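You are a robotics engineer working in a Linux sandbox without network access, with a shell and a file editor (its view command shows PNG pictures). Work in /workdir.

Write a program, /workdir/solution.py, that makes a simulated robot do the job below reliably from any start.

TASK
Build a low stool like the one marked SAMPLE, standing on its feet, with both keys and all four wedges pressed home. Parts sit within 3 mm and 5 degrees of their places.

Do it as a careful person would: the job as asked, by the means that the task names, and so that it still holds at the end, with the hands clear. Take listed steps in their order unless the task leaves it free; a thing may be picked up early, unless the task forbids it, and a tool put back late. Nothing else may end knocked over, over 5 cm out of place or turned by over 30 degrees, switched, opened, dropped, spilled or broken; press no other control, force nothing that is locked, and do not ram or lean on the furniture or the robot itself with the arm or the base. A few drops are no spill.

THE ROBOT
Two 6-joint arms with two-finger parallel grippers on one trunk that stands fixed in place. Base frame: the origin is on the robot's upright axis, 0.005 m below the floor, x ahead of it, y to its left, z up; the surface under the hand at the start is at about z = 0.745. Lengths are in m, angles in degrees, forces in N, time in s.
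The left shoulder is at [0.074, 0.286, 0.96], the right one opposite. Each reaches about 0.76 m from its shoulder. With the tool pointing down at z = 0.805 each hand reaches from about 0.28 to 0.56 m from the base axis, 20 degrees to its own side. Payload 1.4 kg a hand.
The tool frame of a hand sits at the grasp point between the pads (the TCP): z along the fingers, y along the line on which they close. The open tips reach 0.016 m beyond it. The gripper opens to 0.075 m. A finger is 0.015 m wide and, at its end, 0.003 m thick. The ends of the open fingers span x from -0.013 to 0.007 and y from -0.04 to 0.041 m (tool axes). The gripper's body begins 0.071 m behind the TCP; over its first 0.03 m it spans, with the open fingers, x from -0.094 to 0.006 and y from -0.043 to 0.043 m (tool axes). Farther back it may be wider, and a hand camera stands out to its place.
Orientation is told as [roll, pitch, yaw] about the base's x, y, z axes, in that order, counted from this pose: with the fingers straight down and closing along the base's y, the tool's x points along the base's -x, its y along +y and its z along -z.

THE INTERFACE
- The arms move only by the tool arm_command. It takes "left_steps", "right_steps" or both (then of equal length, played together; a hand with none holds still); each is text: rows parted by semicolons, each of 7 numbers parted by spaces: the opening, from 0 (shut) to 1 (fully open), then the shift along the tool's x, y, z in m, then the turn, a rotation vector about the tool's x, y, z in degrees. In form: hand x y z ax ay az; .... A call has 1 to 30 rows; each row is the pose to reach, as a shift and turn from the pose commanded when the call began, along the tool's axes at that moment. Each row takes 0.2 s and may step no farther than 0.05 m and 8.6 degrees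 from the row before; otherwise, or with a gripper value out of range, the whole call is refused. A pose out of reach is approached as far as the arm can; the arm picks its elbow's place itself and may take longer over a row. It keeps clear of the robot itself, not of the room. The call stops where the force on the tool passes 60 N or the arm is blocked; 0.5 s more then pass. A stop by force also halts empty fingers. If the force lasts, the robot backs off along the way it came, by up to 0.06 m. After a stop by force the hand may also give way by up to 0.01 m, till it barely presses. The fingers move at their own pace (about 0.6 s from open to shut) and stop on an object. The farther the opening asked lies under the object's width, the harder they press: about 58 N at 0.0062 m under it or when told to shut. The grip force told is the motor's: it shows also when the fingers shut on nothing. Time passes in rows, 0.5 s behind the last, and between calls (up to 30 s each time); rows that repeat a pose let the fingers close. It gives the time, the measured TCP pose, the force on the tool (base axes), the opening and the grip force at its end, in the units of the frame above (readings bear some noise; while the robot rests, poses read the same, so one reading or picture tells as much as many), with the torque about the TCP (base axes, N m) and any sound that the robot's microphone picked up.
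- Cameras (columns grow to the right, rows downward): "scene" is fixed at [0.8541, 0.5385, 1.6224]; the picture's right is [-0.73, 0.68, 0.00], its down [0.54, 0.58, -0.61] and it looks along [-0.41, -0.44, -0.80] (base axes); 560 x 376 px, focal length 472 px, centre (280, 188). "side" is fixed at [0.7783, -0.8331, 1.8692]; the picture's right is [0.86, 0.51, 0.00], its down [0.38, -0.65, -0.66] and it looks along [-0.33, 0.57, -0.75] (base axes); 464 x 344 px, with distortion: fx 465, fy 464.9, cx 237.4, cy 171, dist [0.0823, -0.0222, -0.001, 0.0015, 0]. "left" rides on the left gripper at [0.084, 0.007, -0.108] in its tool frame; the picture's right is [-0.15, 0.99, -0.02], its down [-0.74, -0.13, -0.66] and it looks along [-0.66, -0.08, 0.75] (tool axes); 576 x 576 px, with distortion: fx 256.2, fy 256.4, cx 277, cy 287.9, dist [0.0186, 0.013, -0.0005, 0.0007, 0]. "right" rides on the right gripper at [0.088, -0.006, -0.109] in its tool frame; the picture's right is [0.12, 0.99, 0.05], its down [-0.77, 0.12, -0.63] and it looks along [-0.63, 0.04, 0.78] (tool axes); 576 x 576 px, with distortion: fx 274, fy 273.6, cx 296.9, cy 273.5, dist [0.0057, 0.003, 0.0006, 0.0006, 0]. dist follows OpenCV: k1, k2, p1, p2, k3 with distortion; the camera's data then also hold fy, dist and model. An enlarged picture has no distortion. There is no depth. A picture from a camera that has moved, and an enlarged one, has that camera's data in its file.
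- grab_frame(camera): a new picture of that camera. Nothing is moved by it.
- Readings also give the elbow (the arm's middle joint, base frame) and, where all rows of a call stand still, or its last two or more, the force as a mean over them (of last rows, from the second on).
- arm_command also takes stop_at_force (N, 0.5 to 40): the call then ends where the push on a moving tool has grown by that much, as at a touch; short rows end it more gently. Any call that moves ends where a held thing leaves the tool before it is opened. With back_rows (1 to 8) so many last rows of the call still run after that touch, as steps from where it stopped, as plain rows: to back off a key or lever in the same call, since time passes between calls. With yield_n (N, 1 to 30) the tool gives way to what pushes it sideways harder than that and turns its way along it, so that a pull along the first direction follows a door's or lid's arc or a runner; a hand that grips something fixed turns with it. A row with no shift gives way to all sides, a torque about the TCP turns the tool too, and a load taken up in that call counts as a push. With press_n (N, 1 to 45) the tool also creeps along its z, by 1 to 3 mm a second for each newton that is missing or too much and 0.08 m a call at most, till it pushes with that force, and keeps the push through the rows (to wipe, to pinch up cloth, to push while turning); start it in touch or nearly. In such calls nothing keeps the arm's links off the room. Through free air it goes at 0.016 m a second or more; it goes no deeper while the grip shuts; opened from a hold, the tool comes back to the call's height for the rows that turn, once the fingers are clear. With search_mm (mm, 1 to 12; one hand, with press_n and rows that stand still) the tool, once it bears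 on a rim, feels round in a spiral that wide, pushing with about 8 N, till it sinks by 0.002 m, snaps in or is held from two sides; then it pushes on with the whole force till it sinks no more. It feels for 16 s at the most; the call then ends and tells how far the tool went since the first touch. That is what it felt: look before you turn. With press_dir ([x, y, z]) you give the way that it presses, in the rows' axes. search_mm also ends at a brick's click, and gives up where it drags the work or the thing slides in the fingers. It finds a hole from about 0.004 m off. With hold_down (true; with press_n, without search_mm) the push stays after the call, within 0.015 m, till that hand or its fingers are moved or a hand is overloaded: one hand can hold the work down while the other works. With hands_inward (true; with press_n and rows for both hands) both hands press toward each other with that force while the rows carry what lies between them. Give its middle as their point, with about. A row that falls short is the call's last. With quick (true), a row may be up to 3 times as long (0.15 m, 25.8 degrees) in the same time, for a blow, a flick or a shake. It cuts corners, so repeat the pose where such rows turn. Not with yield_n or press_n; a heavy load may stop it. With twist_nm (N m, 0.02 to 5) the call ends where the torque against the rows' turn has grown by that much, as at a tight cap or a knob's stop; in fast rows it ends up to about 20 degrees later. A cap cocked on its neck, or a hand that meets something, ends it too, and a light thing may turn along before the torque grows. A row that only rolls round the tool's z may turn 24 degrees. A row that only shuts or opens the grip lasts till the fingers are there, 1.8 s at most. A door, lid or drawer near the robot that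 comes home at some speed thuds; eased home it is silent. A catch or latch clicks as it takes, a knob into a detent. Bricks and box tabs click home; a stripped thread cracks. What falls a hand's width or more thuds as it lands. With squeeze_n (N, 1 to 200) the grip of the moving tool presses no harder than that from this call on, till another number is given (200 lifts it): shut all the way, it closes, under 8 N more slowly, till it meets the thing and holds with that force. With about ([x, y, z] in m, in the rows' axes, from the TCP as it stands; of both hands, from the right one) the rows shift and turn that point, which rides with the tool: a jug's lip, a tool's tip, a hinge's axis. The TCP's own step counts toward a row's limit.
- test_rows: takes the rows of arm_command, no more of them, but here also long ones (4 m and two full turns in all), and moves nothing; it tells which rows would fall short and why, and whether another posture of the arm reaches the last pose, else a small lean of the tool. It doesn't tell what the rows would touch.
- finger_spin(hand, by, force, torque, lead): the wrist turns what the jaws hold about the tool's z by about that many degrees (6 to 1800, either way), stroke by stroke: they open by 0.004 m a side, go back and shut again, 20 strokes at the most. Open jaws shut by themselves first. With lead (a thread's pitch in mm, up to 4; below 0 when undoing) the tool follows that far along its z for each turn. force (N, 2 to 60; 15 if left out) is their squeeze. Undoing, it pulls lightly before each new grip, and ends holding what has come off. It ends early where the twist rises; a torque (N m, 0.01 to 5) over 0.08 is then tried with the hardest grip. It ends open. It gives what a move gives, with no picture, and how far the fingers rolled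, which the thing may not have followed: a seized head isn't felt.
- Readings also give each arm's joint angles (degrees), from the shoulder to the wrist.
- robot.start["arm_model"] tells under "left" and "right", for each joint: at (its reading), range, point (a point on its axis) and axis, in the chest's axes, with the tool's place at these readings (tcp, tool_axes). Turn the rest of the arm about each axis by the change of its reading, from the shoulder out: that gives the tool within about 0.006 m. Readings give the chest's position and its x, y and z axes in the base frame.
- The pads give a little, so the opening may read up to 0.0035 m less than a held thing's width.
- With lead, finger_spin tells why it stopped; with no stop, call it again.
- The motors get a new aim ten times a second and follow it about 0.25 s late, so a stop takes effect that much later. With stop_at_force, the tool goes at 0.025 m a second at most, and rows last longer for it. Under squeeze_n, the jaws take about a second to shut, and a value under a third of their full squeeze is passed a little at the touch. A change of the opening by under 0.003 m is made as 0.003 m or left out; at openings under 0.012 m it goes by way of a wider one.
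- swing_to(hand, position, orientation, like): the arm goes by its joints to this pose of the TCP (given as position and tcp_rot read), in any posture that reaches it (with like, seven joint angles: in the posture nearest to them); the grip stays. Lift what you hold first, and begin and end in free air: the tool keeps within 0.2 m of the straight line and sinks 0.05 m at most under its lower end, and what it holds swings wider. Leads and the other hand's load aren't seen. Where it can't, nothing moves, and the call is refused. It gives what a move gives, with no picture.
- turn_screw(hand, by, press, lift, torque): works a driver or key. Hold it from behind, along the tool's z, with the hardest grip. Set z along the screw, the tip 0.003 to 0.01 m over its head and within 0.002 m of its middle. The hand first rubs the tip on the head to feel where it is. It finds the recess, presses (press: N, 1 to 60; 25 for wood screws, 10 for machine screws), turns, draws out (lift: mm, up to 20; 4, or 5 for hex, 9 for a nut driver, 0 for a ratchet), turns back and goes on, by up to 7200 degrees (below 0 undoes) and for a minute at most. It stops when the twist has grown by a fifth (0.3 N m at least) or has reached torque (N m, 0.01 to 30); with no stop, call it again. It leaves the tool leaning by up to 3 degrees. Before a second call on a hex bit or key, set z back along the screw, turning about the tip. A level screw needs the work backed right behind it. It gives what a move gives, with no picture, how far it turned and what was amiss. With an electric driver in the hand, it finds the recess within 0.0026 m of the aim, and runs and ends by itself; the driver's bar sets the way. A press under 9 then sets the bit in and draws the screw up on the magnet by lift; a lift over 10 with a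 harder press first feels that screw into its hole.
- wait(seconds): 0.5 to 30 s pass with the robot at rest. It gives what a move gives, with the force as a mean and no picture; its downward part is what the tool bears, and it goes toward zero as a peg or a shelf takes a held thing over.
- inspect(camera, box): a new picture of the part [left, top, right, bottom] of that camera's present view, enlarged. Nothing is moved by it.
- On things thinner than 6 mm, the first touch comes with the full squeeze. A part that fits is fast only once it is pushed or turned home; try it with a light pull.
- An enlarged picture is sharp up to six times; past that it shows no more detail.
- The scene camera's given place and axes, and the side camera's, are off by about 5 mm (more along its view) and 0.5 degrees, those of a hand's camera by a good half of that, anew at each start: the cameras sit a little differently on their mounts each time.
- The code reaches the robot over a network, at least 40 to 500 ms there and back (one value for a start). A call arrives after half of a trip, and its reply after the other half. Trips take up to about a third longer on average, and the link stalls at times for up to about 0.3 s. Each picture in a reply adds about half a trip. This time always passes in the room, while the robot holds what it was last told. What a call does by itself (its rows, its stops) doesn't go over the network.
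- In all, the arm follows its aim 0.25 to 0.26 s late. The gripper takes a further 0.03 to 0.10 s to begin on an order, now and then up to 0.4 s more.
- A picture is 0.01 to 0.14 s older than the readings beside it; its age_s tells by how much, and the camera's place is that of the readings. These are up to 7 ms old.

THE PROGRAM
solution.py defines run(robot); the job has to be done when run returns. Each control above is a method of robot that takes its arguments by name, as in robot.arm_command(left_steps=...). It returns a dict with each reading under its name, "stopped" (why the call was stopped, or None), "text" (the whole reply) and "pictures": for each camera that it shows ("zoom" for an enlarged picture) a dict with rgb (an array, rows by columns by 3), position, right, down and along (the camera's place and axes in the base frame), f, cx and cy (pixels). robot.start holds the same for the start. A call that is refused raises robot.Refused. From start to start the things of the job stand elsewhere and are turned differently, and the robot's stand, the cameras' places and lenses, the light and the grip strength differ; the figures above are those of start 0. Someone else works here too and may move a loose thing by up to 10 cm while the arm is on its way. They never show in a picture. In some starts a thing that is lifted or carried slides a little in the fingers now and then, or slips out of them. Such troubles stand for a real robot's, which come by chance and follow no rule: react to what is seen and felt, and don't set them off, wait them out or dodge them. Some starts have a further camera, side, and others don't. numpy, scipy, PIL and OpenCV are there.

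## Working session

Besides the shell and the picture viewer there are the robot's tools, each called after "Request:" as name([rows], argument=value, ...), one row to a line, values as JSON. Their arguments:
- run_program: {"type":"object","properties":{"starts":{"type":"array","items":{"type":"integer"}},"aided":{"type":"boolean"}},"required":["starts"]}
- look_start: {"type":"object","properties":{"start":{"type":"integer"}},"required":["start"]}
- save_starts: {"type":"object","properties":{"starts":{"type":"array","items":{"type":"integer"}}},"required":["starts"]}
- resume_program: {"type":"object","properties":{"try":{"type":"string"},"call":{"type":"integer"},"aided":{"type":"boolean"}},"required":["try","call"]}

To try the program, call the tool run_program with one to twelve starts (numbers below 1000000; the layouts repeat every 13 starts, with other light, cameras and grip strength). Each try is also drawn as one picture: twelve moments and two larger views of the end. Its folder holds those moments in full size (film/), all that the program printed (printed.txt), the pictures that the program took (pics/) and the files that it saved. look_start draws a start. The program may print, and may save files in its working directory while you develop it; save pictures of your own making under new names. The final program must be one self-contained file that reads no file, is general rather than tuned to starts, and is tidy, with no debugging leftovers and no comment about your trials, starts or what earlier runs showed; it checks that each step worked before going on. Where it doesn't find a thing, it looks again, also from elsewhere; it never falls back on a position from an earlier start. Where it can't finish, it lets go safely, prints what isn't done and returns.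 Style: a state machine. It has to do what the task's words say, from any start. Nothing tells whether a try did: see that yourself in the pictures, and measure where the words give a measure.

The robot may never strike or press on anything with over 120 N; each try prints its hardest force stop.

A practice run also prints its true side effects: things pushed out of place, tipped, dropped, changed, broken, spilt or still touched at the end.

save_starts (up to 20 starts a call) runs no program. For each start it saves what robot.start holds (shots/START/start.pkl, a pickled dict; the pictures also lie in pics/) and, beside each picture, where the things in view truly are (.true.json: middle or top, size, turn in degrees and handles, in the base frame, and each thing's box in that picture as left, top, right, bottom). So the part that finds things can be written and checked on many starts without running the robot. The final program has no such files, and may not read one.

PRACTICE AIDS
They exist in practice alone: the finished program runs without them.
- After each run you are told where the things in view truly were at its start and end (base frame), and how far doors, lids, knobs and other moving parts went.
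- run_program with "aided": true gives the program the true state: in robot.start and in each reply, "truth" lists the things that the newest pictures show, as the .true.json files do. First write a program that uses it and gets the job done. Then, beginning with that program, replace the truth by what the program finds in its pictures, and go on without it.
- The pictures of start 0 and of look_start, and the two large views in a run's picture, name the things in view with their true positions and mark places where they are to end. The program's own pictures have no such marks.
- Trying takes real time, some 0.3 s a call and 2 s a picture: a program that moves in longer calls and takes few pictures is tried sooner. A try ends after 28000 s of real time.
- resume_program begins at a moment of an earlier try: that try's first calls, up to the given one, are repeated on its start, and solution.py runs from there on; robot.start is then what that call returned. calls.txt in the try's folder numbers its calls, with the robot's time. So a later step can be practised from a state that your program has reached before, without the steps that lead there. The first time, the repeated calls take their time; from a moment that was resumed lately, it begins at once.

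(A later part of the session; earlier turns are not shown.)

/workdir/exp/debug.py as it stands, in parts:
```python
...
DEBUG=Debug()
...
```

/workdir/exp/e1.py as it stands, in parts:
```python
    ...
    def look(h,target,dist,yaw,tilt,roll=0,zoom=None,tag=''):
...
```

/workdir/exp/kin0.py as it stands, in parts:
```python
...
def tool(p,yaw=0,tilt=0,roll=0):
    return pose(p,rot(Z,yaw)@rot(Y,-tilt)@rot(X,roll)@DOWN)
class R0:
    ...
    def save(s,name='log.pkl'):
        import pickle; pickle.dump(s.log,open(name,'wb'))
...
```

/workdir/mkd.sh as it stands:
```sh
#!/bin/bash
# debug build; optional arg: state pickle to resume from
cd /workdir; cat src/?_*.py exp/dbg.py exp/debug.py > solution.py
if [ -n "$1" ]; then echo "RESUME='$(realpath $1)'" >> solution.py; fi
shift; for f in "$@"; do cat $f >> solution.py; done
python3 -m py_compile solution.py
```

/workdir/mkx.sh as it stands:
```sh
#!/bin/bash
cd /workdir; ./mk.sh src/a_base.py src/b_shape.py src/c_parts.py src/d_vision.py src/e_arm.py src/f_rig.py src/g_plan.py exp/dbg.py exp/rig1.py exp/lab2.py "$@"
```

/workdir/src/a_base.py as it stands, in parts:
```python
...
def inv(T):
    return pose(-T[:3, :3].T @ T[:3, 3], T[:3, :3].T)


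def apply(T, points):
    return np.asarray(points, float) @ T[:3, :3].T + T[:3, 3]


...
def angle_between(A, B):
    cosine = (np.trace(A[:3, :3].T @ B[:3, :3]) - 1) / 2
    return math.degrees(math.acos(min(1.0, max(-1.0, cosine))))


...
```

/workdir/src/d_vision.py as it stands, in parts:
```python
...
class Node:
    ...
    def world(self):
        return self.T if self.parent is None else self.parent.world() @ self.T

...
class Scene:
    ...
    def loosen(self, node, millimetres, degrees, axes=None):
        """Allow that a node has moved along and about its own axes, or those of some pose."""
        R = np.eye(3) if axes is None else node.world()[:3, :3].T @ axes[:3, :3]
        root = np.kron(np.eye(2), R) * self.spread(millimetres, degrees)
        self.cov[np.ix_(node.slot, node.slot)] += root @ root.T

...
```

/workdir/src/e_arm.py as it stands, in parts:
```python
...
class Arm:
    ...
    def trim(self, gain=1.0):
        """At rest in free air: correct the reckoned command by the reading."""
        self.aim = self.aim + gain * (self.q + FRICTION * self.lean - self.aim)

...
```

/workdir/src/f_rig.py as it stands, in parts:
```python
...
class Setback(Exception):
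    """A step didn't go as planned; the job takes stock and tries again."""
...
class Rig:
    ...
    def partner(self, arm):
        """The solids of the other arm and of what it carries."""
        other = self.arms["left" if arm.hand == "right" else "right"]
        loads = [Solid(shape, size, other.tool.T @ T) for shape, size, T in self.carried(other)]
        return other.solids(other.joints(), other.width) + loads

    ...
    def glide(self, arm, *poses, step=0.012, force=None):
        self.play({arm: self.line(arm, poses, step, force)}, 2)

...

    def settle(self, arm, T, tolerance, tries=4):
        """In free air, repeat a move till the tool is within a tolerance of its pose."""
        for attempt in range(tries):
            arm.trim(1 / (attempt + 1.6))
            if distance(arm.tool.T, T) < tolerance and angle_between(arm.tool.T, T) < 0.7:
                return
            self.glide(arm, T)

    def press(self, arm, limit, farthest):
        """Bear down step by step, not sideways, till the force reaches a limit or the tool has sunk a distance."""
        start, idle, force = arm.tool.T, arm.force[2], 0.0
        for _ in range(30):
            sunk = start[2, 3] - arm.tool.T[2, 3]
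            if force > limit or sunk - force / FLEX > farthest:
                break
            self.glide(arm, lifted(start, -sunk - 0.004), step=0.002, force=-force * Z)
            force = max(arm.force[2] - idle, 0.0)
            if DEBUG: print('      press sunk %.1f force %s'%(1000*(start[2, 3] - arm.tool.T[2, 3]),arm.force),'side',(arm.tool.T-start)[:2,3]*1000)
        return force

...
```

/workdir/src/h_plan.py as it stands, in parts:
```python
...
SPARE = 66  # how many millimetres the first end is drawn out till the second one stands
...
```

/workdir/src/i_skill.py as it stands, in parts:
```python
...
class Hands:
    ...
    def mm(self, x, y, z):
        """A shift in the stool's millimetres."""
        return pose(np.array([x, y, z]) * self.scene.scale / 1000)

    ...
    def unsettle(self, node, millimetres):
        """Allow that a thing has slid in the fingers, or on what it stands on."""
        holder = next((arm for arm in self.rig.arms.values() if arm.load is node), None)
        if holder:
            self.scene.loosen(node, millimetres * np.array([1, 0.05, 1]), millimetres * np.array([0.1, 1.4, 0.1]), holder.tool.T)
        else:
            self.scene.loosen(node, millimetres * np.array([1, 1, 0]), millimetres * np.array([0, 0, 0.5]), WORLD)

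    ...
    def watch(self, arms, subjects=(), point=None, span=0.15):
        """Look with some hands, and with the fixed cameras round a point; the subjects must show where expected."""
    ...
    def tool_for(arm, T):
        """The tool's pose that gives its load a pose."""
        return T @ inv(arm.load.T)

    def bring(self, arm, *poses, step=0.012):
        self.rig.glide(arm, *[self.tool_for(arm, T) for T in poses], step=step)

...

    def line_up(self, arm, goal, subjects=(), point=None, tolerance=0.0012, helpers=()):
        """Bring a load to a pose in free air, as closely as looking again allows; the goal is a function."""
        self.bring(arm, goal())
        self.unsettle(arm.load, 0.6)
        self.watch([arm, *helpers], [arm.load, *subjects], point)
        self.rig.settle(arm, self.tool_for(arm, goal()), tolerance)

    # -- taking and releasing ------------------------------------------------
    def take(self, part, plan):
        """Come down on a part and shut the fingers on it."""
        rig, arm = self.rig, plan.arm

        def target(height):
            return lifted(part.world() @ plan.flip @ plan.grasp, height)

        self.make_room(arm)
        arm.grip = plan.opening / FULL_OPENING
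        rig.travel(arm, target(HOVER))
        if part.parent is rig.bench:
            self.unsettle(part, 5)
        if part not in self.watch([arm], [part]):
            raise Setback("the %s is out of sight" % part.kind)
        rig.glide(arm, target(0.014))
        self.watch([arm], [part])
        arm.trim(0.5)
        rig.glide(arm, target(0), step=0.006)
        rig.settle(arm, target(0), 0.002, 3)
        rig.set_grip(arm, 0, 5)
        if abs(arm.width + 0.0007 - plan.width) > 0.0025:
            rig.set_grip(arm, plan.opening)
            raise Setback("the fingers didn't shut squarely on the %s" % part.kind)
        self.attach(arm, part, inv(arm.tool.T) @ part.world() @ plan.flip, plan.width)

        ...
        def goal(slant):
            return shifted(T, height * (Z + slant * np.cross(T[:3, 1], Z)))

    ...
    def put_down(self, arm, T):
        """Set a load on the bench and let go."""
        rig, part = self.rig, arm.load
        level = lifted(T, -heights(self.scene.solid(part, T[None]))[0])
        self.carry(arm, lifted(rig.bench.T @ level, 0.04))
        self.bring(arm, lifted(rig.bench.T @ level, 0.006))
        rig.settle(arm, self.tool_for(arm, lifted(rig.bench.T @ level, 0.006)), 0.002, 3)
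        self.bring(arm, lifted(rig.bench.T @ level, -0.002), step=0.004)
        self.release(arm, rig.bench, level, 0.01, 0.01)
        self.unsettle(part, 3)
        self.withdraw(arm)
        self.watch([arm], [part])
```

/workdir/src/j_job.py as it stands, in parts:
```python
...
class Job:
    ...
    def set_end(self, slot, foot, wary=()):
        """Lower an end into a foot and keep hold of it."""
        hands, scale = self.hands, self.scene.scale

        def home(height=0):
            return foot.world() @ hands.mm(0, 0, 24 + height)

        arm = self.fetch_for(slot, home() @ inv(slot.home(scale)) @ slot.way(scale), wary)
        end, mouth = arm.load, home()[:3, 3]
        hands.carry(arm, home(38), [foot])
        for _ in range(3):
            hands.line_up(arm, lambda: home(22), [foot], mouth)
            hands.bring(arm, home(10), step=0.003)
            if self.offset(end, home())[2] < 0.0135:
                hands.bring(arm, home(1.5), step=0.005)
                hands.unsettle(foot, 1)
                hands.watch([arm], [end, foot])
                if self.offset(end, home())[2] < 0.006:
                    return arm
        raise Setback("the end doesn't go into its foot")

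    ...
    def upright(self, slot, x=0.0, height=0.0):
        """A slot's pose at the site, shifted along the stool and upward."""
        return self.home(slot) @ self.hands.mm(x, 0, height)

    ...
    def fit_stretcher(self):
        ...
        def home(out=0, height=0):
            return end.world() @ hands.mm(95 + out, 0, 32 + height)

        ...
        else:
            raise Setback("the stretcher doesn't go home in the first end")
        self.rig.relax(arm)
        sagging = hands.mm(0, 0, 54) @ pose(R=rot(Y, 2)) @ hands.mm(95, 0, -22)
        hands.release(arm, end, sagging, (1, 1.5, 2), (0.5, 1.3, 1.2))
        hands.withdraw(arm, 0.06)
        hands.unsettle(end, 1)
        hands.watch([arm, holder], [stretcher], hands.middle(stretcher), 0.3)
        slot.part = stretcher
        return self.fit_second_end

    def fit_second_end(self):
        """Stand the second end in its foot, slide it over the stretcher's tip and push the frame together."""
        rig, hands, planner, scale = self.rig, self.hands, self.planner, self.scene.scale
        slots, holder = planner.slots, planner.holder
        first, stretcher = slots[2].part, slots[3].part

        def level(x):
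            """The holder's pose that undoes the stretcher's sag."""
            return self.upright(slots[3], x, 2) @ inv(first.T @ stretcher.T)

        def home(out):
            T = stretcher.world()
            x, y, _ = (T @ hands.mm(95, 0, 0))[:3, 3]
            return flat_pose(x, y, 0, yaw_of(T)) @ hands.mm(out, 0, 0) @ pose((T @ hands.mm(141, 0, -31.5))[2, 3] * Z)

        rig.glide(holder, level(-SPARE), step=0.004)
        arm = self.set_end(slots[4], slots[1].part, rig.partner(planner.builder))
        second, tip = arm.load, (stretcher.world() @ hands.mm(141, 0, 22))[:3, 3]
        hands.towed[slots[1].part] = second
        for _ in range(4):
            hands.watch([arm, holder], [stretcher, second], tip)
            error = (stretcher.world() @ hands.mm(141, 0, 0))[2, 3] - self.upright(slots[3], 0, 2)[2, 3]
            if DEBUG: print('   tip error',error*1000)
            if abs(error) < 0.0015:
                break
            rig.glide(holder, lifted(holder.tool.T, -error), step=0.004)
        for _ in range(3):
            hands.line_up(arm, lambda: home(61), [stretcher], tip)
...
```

Request:
resume_program(try="021_start1", call=139, aided=true)

```text
start 1: the program crashed; ended at 259 s after 65 calls; force stops 0; side effects: st end0 is still touched; st end1 is still touched; picture: runs/022_start1/film.png
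truly, at the start (base frame, m): stool stretcher middle [0.504, -0.264, 0.759], turned -7.0 degrees; stool end middle [0.541, -0.368, 0.812], turned -95.0 degrees; stool foot middle [0.591, -0.017, 0.75], turned 129.0 degrees; seat board middle [0.538, 0.144, 0.747], turned 3.0 degrees; tusk key middle [0.407, -0.385, 0.772], turned -95.0 degrees; stool end middle [0.534, -0.443, 0.812], turned -95.0 degrees; stool foot middle [0.631, 0.421, 0.75], turned 98.0 degrees; seat board middle [0.588, 0.245, 0.747], turned 165.0 degrees; tusk key middle [0.402, -0.441, 0.772], turned -95.0 degrees; tenon wedge middle [0.36, -0.336, 0.763], turned -95.0 degrees; tenon wedge middle [0.356, -0.381, 0.763], turned -95.0 degrees; tenon wedge middle [0.351, -0.426, 0.763], turned -95.0 degrees; tenon wedge middle [0.347, -0.471, 0.763], turned -95.0 degrees
truly, at the end (base frame, m): stool stretcher middle [0.399, -0.057, 0.819], turned 90.0 degrees; stool end middle [0.399, 0.033, 0.827], turned -89.0 degrees; stool foot middle [0.395, 0.035, 0.75], turned 91.0 degrees; seat board middle [0.538, 0.144, 0.747], turned 3.0 degrees; tusk key middle [0.407, -0.385, 0.772], turned -95.0 degrees; stool end middle [0.401, -0.195, 0.815], turned -89.0 degrees; stool foot middle [0.401, -0.199, 0.75], turned 91.0 degrees; seat board middle [0.588, 0.245, 0.747], turned 165.0 degrees; tusk key middle [0.402, -0.441, 0.772], turned -95.0 degrees; tenon wedge middle [0.36, -0.336, 0.763], turned -95.0 degrees; tenon wedge middle [0.356, -0.381, 0.763], turned -95.0 degrees; tenon wedge middle [0.351, -0.426, 0.763], turned -95.0 degrees; tenon wedge middle [0.347, -0.471, 0.763], turned -95.0 degrees; sample stool middle [0.775, -0.018, 0.82], turned -133.0 degrees
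: 
  look 43 [150] end 0.81/90 e[-3.5  0.   0.8] z41.0 t1 | foot 0.91/63 e[-3.2  0.1  0.8] z0.0 t0   low: 
  look 44 [154] end 0.90/259 e[-3.5  0.3  0.9] z26.0 t1 | foot 0.95/349 e[-3.3  0.2  0.8] z0.0 t0   low: foot:0.17/6
  look 45 [157] end 0.79/85 e[-3.4  0.5  1.5] z8.0 t0 | foot 0.93/75 e[-3.7  0.3  0.8] z0.0 t0   low: 
  look 46 [161] stretcher 0.97/310 e[-1.5  0.3  1.1] z50.0 t1 | end 0.86/310 e[-3.5  0.6  1.5] z8.0 t0   low: foot:0.07/79
   tip error -4.739104530238514
  look 47 [166] stretcher 0.97/309 e[-1.6  0.2  1.1] z49.0 t2 | end 0.87/316 e[-3.5  0.8  1.1] z8.0 t0   low: foot:0.04/72
   tip error -5.29014390222371
  look 48 [171] stretcher 0.97/306 e[-1.2  0.5  1.3] z50.0 t3 | end 0.87/320 e[-3.4  0.8  1.1] z8.0 t0   low: foot:0.04/59
   tip error -4.583295637130447
  look 49 [176] stretcher 0.95/314 e[-1.   0.7  0.8] z52.0 t4 | end 0.87/325 e[-3.4  0.9  1.1] z8.0 t0   low: foot:0.00/55
   tip error -2.1100472626067734
  look 50 [181] end 0.89/305 e[-3.2  1.1  1.6] z9.0 t0 | stretcher 1.00/175 e[-1.7  0.3  1.5] z54.0 t4   low: foot:0.02/22
  look 51 [185] stretcher 0.95/202 e[-0.8 -0.  -0.1] z53.0 t4 | end 0.80/102 e[-3.2  0.2  0.7] z6.0 t2   low: foot:0.01/73
   second [51.8 -0.2  1.7] [-3.  -3.5 -2. ] [-1.6  1.8 -2.8]
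  look 52 [189] end 0.84/282 e[-3.   1.3  1.1] z6.0 t1 | stretcher 0.97/153 e[-2.1  0.4  1. ] z51.0 t5   low: foot:0.04/27
  look 53 [193] stretcher 0.94/205 e[-1.1  0.4  0.3] z52.0 t5 | end 0.78/104 e[-3.   1.1  1.2] z6.0 t3   low: foot:0.02/72
   second [53.3  0.3  2.1] [-2.2 -4.4  4.6] [-1.8  1.9 -2.7]
  look 54 [197] end 0.87/289 e[-3.   1.3  0.7] z6.0 t1 | stretcher 0.99/156 e[-1.9  0.5  1. ] z51.0 t5   low: foot:0.02/26
  look 55 [204] stretcher 0.95/205 e[-1.   0.8  0.6] z52.0 t5 | end 0.78/102 e[-3.5  0.5  0.5] z6.0 t3   low: foot:0.01/70
   second [53.4  1.1  1.9] [-1.5 -3.5  7.4] [-1.8  1.8 -2.8]
Traceback (most recent call last):
  File "solution.py", line 2337, in run
    job,state=load(RESUME,robot); job.run(state)
                                  ~~~~~~~^^^^^^^
  File "solution.py", line 1889, in run
    state = state()
  File "solution.py", line 2078, in fit_second_end
    raise Setback("the second end doesn't go over the stretcher")
<run_path>.Setback: the second end doesn't go over the stretcher
```

```bash
cd /workdir && cat > looks.py <<'EOF'
import sys
from PIL import Image
d=sys.argv[1]; ims=[Image.open('runs/%s/look%03d.jpg'%(d,int(k))) for k in sys.argv[2:]]
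W=max(i.width for i in ims); M=Image.new('RGB',(W,sum(i.height for i in ims))); y=0
for i in ims: M.paste(i,(0,y)); y+=i.height
M.save('m.png')
EOF
python3 looks.py 022_start1 46 49
```

```text
(no output)
```

View /workdir/m.png

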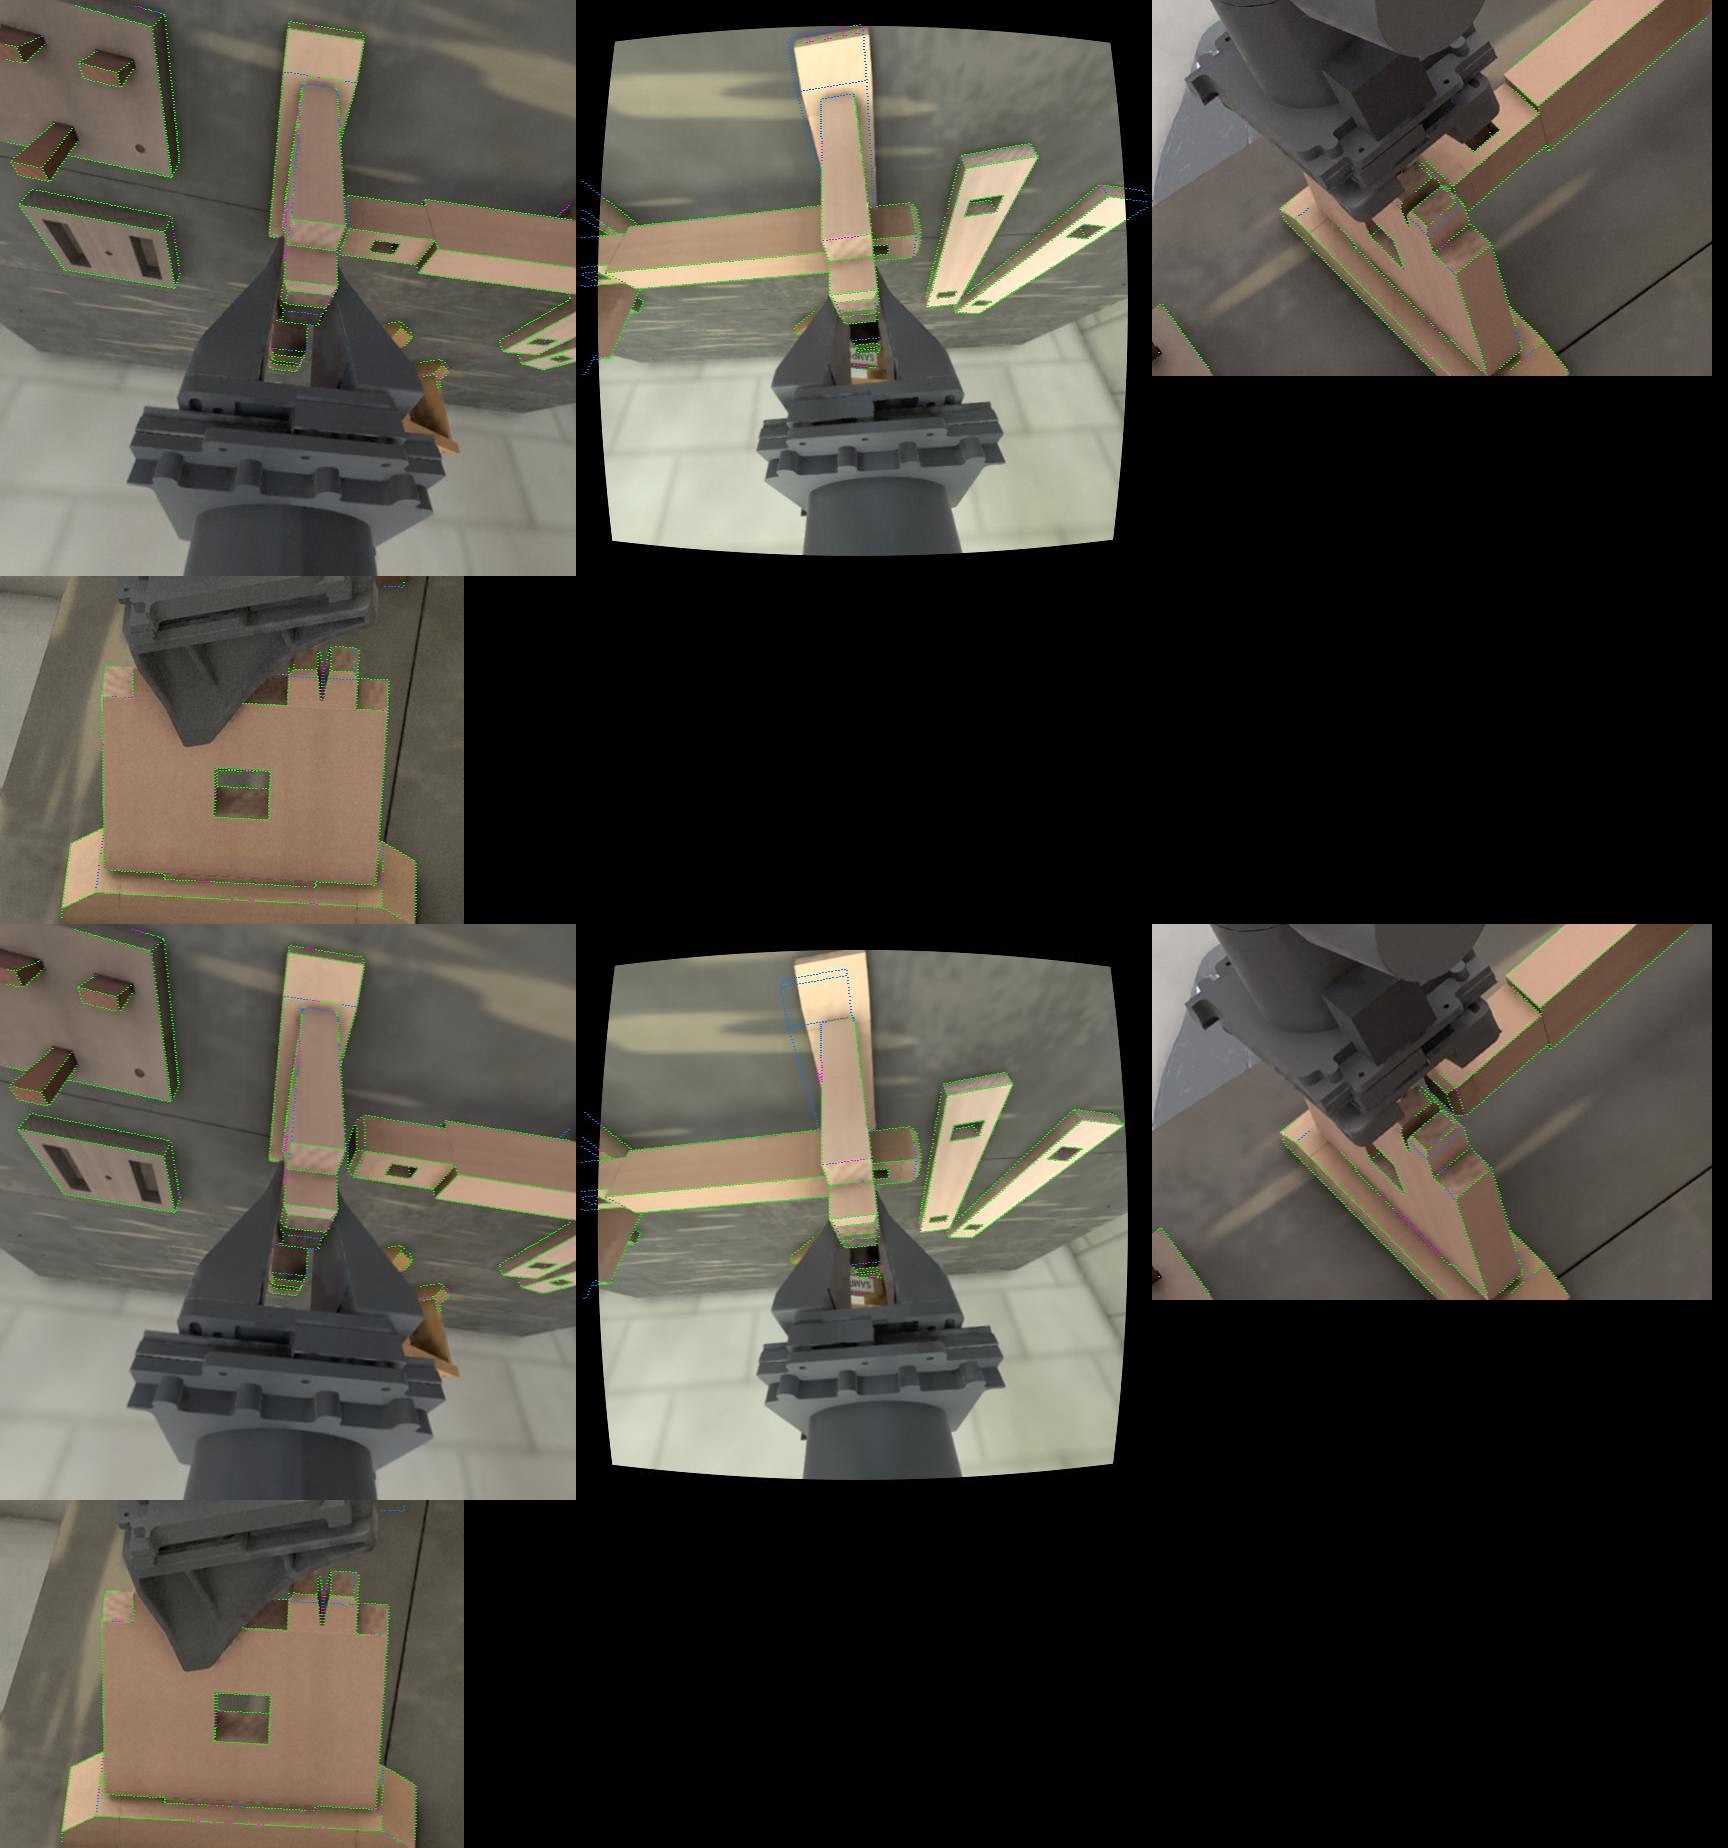

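```bash
cd /workdir && python3 - <<'EOF'
p='src/f_rig.py'; s=open(p).read()
a=s.index("    def settle("); b=s.index("    def press(")
s=s[:a]+'''    def settle(self, arm, T, tolerance, points=None, tries=4):
        """In free air, repeat a move till the tool, or what it brings to some points, is within a tolerance."""
        points = np.atleast_2d(T[:3, 3] if points is None else points)
        for attempt in range(tries):
            arm.trim(1 / (attempt + 1.6))
            miss = np.linalg.norm(apply(arm.tool.T @ inv(T), points) - points, axis=1).max()
            if miss < tolerance and angle_between(arm.tool.T, T) < 0.8:
                return
            self.glide(arm, T)

'''+s[b:]
open(p,'w').write(s)
p='src/i_skill.py'; s=open(p).read()
s=s.replace("rig.settle(arm, target(0), 0.002, 3)","rig.settle(arm, target(0), 0.002, tries=3)").replace("0.006)), 0.002, 3)","0.006)), 0.002, tries=3)")
s=s.replace('''    def line_up(self, arm, goal, subjects=(), point=None, tolerance=0.0012, helpers=()):
        """Bring a load to a pose in free air, as closely as looking again allows; the goal is a function."""
        self.bring(arm, goal())
        self.unsettle(arm.load, 0.6)
        self.watch([arm, *helpers], [arm.load, *subjects], point)
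        self.rig.settle(arm, self.tool_for(arm, goal()), tolerance)
''','''    def line_up(self, arm, goal, subjects, mouths, helpers=()):
        """Bring a load before the mouths of its joints, as closely as looking again allows; the goal is a function."""
        mouths = np.atleast_2d(mouths)
        self.bring(arm, goal())
        self.unsettle(arm.load, 0.6)
        self.watch([arm, *helpers], [arm.load, *subjects], mouths.mean(0), 0.15 + np.ptp(mouths, axis=0).max())
        self.rig.settle(arm, self.tool_for(arm, goal()), 0.0014, mouths)
''')
open(p,'w').write(s)
p='src/j_job.py'; s=open(p).read()
a=s.index("        def level(x):"); b=s.index("        def home(out):\n            T = stretcher")
s=s[:a]+s[b:]
a=s.index("        rig.glide(holder, level(-SPARE)"); b=s.index("        for _ in range(3):\n            hands.line_up(arm, lambda: home(61)")
s=s[:a]+'''        arm = self.set_end(slots[4], slots[1].part, rig.partner(planner.builder))
        second, tip = arm.load, (stretcher.world() @ hands.mm(141, 0, 22))[:3, 3]
        hands.towed[slots[1].part] = second
'''+s[b:]
s=s.replace('''        slot.part = stretcher
        return self.fit_second_end
''','''        slot.part = stretcher
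        return self.level_stretcher

    def level_stretcher(self):
        """The holder leans the first end back till the stretcher's free tip is a little above its final height."""
        hands, slots, holder = self.hands, self.planner.slots, self.planner.holder
        end, stretcher = slots[2].part, slots[3].part
        for _ in range(4):
            level, tip = self.upright(slots[3], -SPARE, 3), hands.mm(141, 0, 22)
            point = (level @ tip)[:3, 3]
            self.rig.settle(holder, level @ inv(end.T @ stretcher.T), 0.002, point)
            self.scene.loosen(stretcher, 0.3, 0.3)
            hands.watch([holder], [stretcher], point, 0.25)
            miss = (stretcher.world() @ tip)[:3, 3] - point
            if DEBUG: print('   tip miss',miss*1000)
            if -0.002 < miss[2] < 0.004 and np.linalg.norm(miss) < 0.006:
                return self.fit_second_end
        raise Setback("the stretcher can't be held level")
''')
open(p,'w').write(s)
EOF
cat > exp/x.py <<'EOF'
_load=load
def load(path,robot):
    job,state=_load(path,robot); job.hands.towed={job.planner.slots[0].part:job.planner.slots[2].part}
    return job,job.level_stretcher
EOF
./mkd.sh runs/021_start1/state_139.pkl exp/x.py
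```

```text
(no output)
```

Request:
resume_program(try="021_start1", call=139, aided=true)

```text
start 1: the program crashed; ended at 359 s after 126 calls; force stops 0; side effects: st key0 is still touched; picture: runs/023_start1/film.png
truly, at the start (base frame, m): stool stretcher middle [0.504, -0.264, 0.759], turned -7.0 degrees; stool end middle [0.541, -0.368, 0.812], turned -95.0 degrees; stool foot middle [0.591, -0.017, 0.75], turned 129.0 degrees; seat board middle [0.538, 0.144, 0.747], turned 3.0 degrees; tusk key middle [0.407, -0.385, 0.772], turned -95.0 degrees; stool end middle [0.534, -0.443, 0.812], turned -95.0 degrees; stool foot middle [0.631, 0.421, 0.75], turned 98.0 degrees; seat board middle [0.588, 0.245, 0.747], turned 165.0 degrees; tusk key middle [0.402, -0.441, 0.772], turned -95.0 degrees; tenon wedge middle [0.36, -0.336, 0.763], turned -95.0 degrees; tenon wedge middle [0.356, -0.381, 0.763], turned -95.0 degrees; tenon wedge middle [0.351, -0.426, 0.763], turned -95.0 degrees; tenon wedge middle [0.347, -0.471, 0.763], turned -95.0 degrees
truly, at the end (base frame, m): stool stretcher middle [0.414, -0.133, 0.816], turned 91.0 degrees; stool end middle [0.413, -0.043, 0.814], turned -90.0 degrees; stool foot middle [0.413, -0.045, 0.75], turned 90.0 degrees; seat board middle [0.538, 0.144, 0.747], turned 3.0 degrees; tusk key middle [0.417, -0.021, 0.855], turned -90.0 degrees; stool end middle [0.415, -0.225, 0.823], turned -89.0 degrees; stool foot middle [0.415, -0.228, 0.75], turned 91.0 degrees; seat board middle [0.588, 0.245, 0.747], turned 165.0 degrees; tusk key middle [0.402, -0.441, 0.772], turned -95.0 degrees; tenon wedge middle [0.36, -0.336, 0.763], turned -95.0 degrees; tenon wedge middle [0.356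, -0.381, 0.763], turned -95.0 degrees; tenon wedge middle [0.351, -0.426, 0.763], turned -95.0 degrees; tenon wedge middle [0.347, -0.471, 0.763], turned -95.0 degrees; sample stool middle [0.775, -0.018, 0.82], turned -133.0 degrees
.7 21. ]
   slid [-8.6  2.7  4.9] [-1.4 -0.8 21. ]
   straight [-8.4  0.  -2.8] [-2.5 -2.1 26.4]
  look 64 [239] key 0.66/14 e[-1.2 -0.1  7.8] z86.0 t3 | stretcher 0.43/144 e[-1.8 -2.9 -3.8] z51.0 t3   low: end:0.27/6
  look 65 [239] key 0.73/14 e[-1.1 -0.1  7.5] z86.0 t3 | stretcher 0.62/152 e[-4.7  0.1 -3.8] z51.0 t3   low: 
   seen [-7.2  4.8  5.6] [-2.5 -2.1 26.4]
  look 66 [243] key 0.67/11 e[-0.5  1.9  7.9] z87.0 t6 | stretcher 0.38/148 e[-5.7  0.1 -2.8] z51.0 t2   low: 
  look 67 [243] key 0.67/11 e[-0.5  2.   7.8] z87.0 t6 | stretcher 0.73/147 e[-4.6  0.5 -2.8] z51.0 t2   low: 
   lined up [-3.7  2.   5.7] [ 4.3  1.8 18.9]
   slid [-5.4 -0.9 -0.6] [ 0.1  0.  27.1]
   straight [-5.2 -4.1 -3.6] [ 1.6  0.1 25.8]
  look 68 [252] key 0.75/17 e[-1.7  0.1  7.8] z86.0 t4 | stretcher 0.50/142 e[-6.   1.  -3.6] z51.0 t3   low: 
  look 69 [252] key 0.80/16 e[-1.7  0.2  7.6] z86.0 t4 | stretcher 0.63/139 e[-5.8 -0.3 -3.6] z51.0 t3   low: 
   seen [-8.3  3.5  5.6] [ 1.6  0.1 25.8]
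  look 70 [256] key 0.86/21 e[-1.7  0.3  7.9] z87.0 t9 | stretcher 0.12/146 e[-5.7  2.7  1.4] z52.0 t0   low: end:0.34/406
  look 71 [256] key 0.86/21 e[-1.8  0.4  7.9] z87.0 t9 | stretcher 0.94/129 e[-3.   0.2  1.5] z52.0 t0   low: end:0.34/411
   lined up [-5.7  1.7  6. ] [ 1.6  4.7 17. ]
   slid [-2.6  0.5  1.9] [ 0.   1.5 23.3]
   straight [-4.1 -1.8 -3.7] [ 0.2  1.1 31.9]
  look 72 [265] key 0.82/13 e[-1.   0.2  8.1] z87.0 t2 | stretcher 0.17/145 e[-2.  -0.9 -2.4] z51.0 t3   low: end:0.40/383
  look 73 [265] key 0.80/15 e[-1.1  0.3  7.9] z87.0 t2 | stretcher 0.59/153 e[-4.7 -0.5 -2.4] z51.0 t3   low: 
Traceback (most recent call last):
  File "solution.py", line 2344, in run
    job,state=load(RESUME,robot); job.run(state)
                                  ~~~~~~~^^^^^^^
  File "solution.py", line 1892, in run
    state = state()
  File "solution.py", line 2154, in start_key
    arm = self.start_pin(slot, planner.slots[3], 36, Y, 3 * np.sign(slot.place[0]))
  File "solution.py", line 2143, in start_pin
    hands.watch([arm], [pin, host.part], mouth)
    ~~~~~~~~~~~^^^^^^^^^^^^^^^^^^^^^^^^^^^^^^^^
  File "solution.py", line 1755, in watch
    raise Setback("the %s isn't where it should be" % doubtful[0].kind)
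<run_path>.Setback: the stretcher isn't where it should be
```

```bash
cd /workdir; cat runs/023_start1/printed.txt | cut -c1-200 | head -120
```

```text
STATE level_stretcher call 139 real 0 scale 0.941 floor 739.4
  look 40 [146] stretcher 0.94/272 e[-1.6 -0.5  1. ] z52.0 t1   low: 
   tip miss [-1.5  2.4 -3.9]
  look 41 [150] stretcher 0.94/269 e[-1.5  0.1  1.5] z55.0 t0   low: 
   tip miss [-0.6  1.  -0.8]
STATE fit_second_end call 150 real 14 scale 0.941 floor 739.6
 PLAN end right at [  0.  -45.2  84.7] close x tilt 16 to [ 411.7 -224.9  762.1] -90
  look 42 [152] end 0.97/113 e[-6.7 -1.2  1.2] z4.0 t0   low: 
  look 43 [154] end 0.92/106 e[-6.7 -1.2  1.2] z4.0 t0   low: 
  look 44 [158] end 0.92/74 e[-7.  -0.5  1.1] z44.0 t1   low: 
  look 45 [160] end 0.84/58 e[-3.8  0.7  1.4] z39.0 t2 | foot 0.94/61 e[-3.3  0.1  1. ] z0.0 t0   low: 
  look 46 [164] end 0.92/256 e[-4.1  0.2  1.5] z27.0 t0 | foot 0.96/335 e[-3.3  0.1  1. ] z0.0 t0   low: 
  look 47 [169] end 0.87/57 e[-4.1  0.4  1.1] z6.0 t0 | foot 0.96/68 e[-3.4  0.6  1. ] z0.0 t0   low: 
  look 48 [173] end 0.93/307 e[-4.   0.9  1.3] z9.0 t0 | stretcher 0.99/214 e[-1.5  0.3  1.1] z56.0 t0   low: 
  look 49 [178] stretcher 0.95/193 e[-1.1  0.3  1.6] z55.0 t0 | end 0.78/78 e[-3.3  0.1  1.5] z7.0 t1   low: 
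   second [42.8 -0.1 -0.7] [-3.2 -1.8 -1. ] [ 0.5 -0.4 -5. ]
   closed [ 3.4  0.3 -2.1] [-4.3  7.4 -2.5]
  look 50 [188] end 0.88/210 e[-1.3  0.4  0.8] z6.0 t0 | end 0.87/255 e[-3.7  0.8  0.9] z6.0 t0 | stretcher 0.95/268 e[-2.4  0.4  1.5] z53.0 t0   low: 
   gaps [-1.6  0.1 -0. ] [ 1.4 -0.5  0. ]
STATE start_key call 188 real 110 scale 0.940 floor 739.6
 PLAN key right at [ 0.   0.  51.7] close y tilt 32 to [411.7 -30.3 818.6] -91
  look 51 [191] key 0.95/24 e[-5.1  1.1  1.6] z4.0 t0   low: 
  look 52 [193] key 0.84/21 e[-5.1  1.1  1.6] z4.0 t0   low: 
  look 53 [198] key 0.96/25 e[-5.3  1.5  1. ] z51.0 t0   low: 
  look 54 [200] key 0.79/13 e[-1.5  1.9  5.3] z98.0 t5 | stretcher 1.00/36 e[-2.2  0.4  1.5] z53.0 t0   low: 
  look 55 [204] key 0.85/18 e[-1.5 -0.3  8.2] z89.0 t7 | stretcher 0.90/148 e[-2.2  0.3  0.4] z53.0 t0   low: 
   lined up [-4.1  4.5  7.3] [-3.5 -1.9 13.8]
   slid [-6.4  3.9  6. ] [-1.  -1.6 16.5]
   straight [-9.   3.3  3.5] [-3.9 -4.1 25.1]
  look 56 [213] key 0.78/12 e[-1.3  0.2  7.4] z86.0 t3 | stretcher 0.40/144 e[-1.2 -3.1 -4.4] z51.0 t3   low: 
  look 57 [213] key 0.80/11 e[-1.3  0.2  7.3] z86.0 t3 | stretcher 0.61/153 e[-4.9 -0.1 -4.4] z51.0 t3   low: 
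   seen [-4.3  4.7  5.9] [-3.9 -4.1 25.1]
  look 58 [217] key 0.76/11 e[0.1 4.8 7.6] z87.0 t7 | stretcher 0.19/147 e[-4.8  1.9  0.7] z52.0 t0   low: end:0.46/372
  look 59 [217] key 0.73/12 e[0.2 4.8 7.5] z87.0 t7 | stretcher 0.86/149 e[-2.   2.2  0.7] z52.0 t0   low: end:0.47/371
   lined up [-5.3  3.7  7.1] [ 0.1 -1.  15.6]
   slid [-7.8  1.2  4.4] [-1.  -1.4 21.9]
   straight [-7.4  0.   1.8] [-0.3 -2.4 22.9]
  look 60 [226] key 0.72/15 e[-1.2  0.9  7.3] z86.0 t3 | stretcher 0.38/147 e[-3.2 -0.5 -5.2] z50.0 t4   low: 
  look 61 [226] key 0.65/15 e[-1.2  0.9  7.4] z86.0 t3 | stretcher 0.61/154 e[-6.2 -0.4 -5.2] z50.0 t4   low: 
   seen [-6.4  3.4  5.8] [-0.3 -2.4 22.9]
  look 62 [230] key 0.83/22 e[-1.8  0.9  8.1] z87.0 t9 | stretcher 0.08/147 e[-6.2  2.6  0.9] z52.0 t0   low: end:0.32/405 end:0.08/5
  look 63 [230] key 0.82/22 e[-1.9  1.   8.1] z87.0 t9 | stretcher 0.96/137 e[-2.8  0.1  1. ] z52.0 t0   low: end:0.32/410 end:0.08/5
   lined up [-5.   2.8  6.8] [-1.4  0.7 21. ]
   slid [-8.6  2.7  4.9] [-1.4 -0.8 21. ]
   straight [-8.4  0.  -2.8] [-2.5 -2.1 26.4]
  look 64 [239] key 0.66/14 e[-1.2 -0.1  7.8] z86.0 t3 | stretcher 0.43/144 e[-1.8 -2.9 -3.8] z51.0 t3   low: end:0.27/6
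  look 65 [239] key 0.73/14 e[-1.1 -0.1  7.5] z86.0 t3 | stretcher 0.62/152 e[-4.7  0.1 -3.8] z51.0 t3   low: 
   seen [-7.2  4.8  5.6] [-2.5 -2.1 26.4]
  look 66 [243] key 0.67/11 e[-0.5  1.9  7.9] z87.0 t6 | stretcher 0.38/148 e[-5.7  0.1 -2.8] z51.0 t2   low: 
  look 67 [243] key 0.67/11 e[-0.5  2.   7.8] z87.0 t6 | stretcher 0.73/147 e[-4.6  0.5 -2.8] z51.0 t2   low: 
   lined up [-3.7  2.   5.7] [ 4.3  1.8 18.9]
   slid [-5.4 -0.9 -0.6] [ 0.1  0.  27.1]
   straight [-5.2 -4.1 -3.6] [ 1.6  0.1 25.8]
  look 68 [252] key 0.75/17 e[-1.7  0.1  7.8] z86.0 t4 | stretcher 0.50/142 e[-6.   1.  -3.6] z51.0 t3   low: 
  look 69 [252] key 0.80/16 e[-1.7  0.2  7.6] z86.0 t4 | stretcher 0.63/139 e[-5.8 -0.3 -3.6] z51.0 t3   low: 
   seen [-8.3  3.5  5.6] [ 1.6  0.1 25.8]
  look 70 [256] key 0.86/21 e[-1.7  0.3  7.9] z87.0 t9 | stretcher 0.12/146 e[-5.7  2.7  1.4] z52.0 t0   low: end:0.34/406
  look 71 [256] key 0.86/21 e[-1.8  0.4  7.9] z87.0 t9 | stretcher 0.94/129 e[-3.   0.2  1.5] z52.0 t0   low: end:0.34/411
   lined up [-5.7  1.7  6. ] [ 1.6  4.7 17. ]
   slid [-2.6  0.5  1.9] [ 0.   1.5 23.3]
   straight [-4.1 -1.8 -3.7] [ 0.2  1.1 31.9]
  look 72 [265] key 0.82/13 e[-1.   0.2  8.1] z87.0 t2 | stretcher 0.17/145 e[-2.  -0.9 -2.4] z51.0 t3   low: end:0.40/383
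  look 73 [265] key 0.80/15 e[-1.1  0.3  7.9] z87.0 t2 | stretcher 0.59/153 e[-4.7 -0.5 -2.4] z51.0 t3   low: 
Traceback (most recent call last):
  File "solution.py", line 2344, in run
    job,state=load(RESUME,robot); job.run(state)
                                  ~~~~~~~^^^^^^^
  File "solution.py", line 1892, in run
    state = state()
  File "solution.py", line 2154, in start_key
    arm = self.start_pin(slot, planner.slots[3], 36, Y, 3 * np.sign(slot.place[0]))
  File "solution.py", line 2143, in start_pin
    hands.watch([arm], [pin, host.part], mouth)
    ~~~~~~~~~~~^^^^^^^^^^^^^^^^^^^^^^^^^^^^^^^^
  File "solution.py", line 1755, in watch
    raise Setback("the %s isn't where it should be" % doubtful[0].kind)
<run_path>.Setback: the stretcher isn't where it should be
```

```bash
cd /workdir && cat > looks.py <<'EOF'
import sys
from PIL import Image
# usage: looks.py run look[:view] ...   -> tiles, 3 per row
d=sys.argv[1]; ims=[]
for k in sys.argv[2:]:
    n,_,v=k.partition(':'); im=Image.open('runs/%s/look%03d.jpg'%(d,int(n)))
    for j in (map(int,v) if v else range(im.width//576)):
        ims.append(im.crop((576*(j%3),576*(j//3),576*(j%3+1),576*(j//3+1))))
M=Image.new('RGB',(576*min(3,len(ims)),576*((len(ims)+2)//3)))
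for j,i in enumerate(ims): M.paste(i,(576*(j%3),576*(j//3)))
M.save('m.png')
EOF
python3 looks.py 023_start1 52 53 54 55
```

```text
(no output)
```

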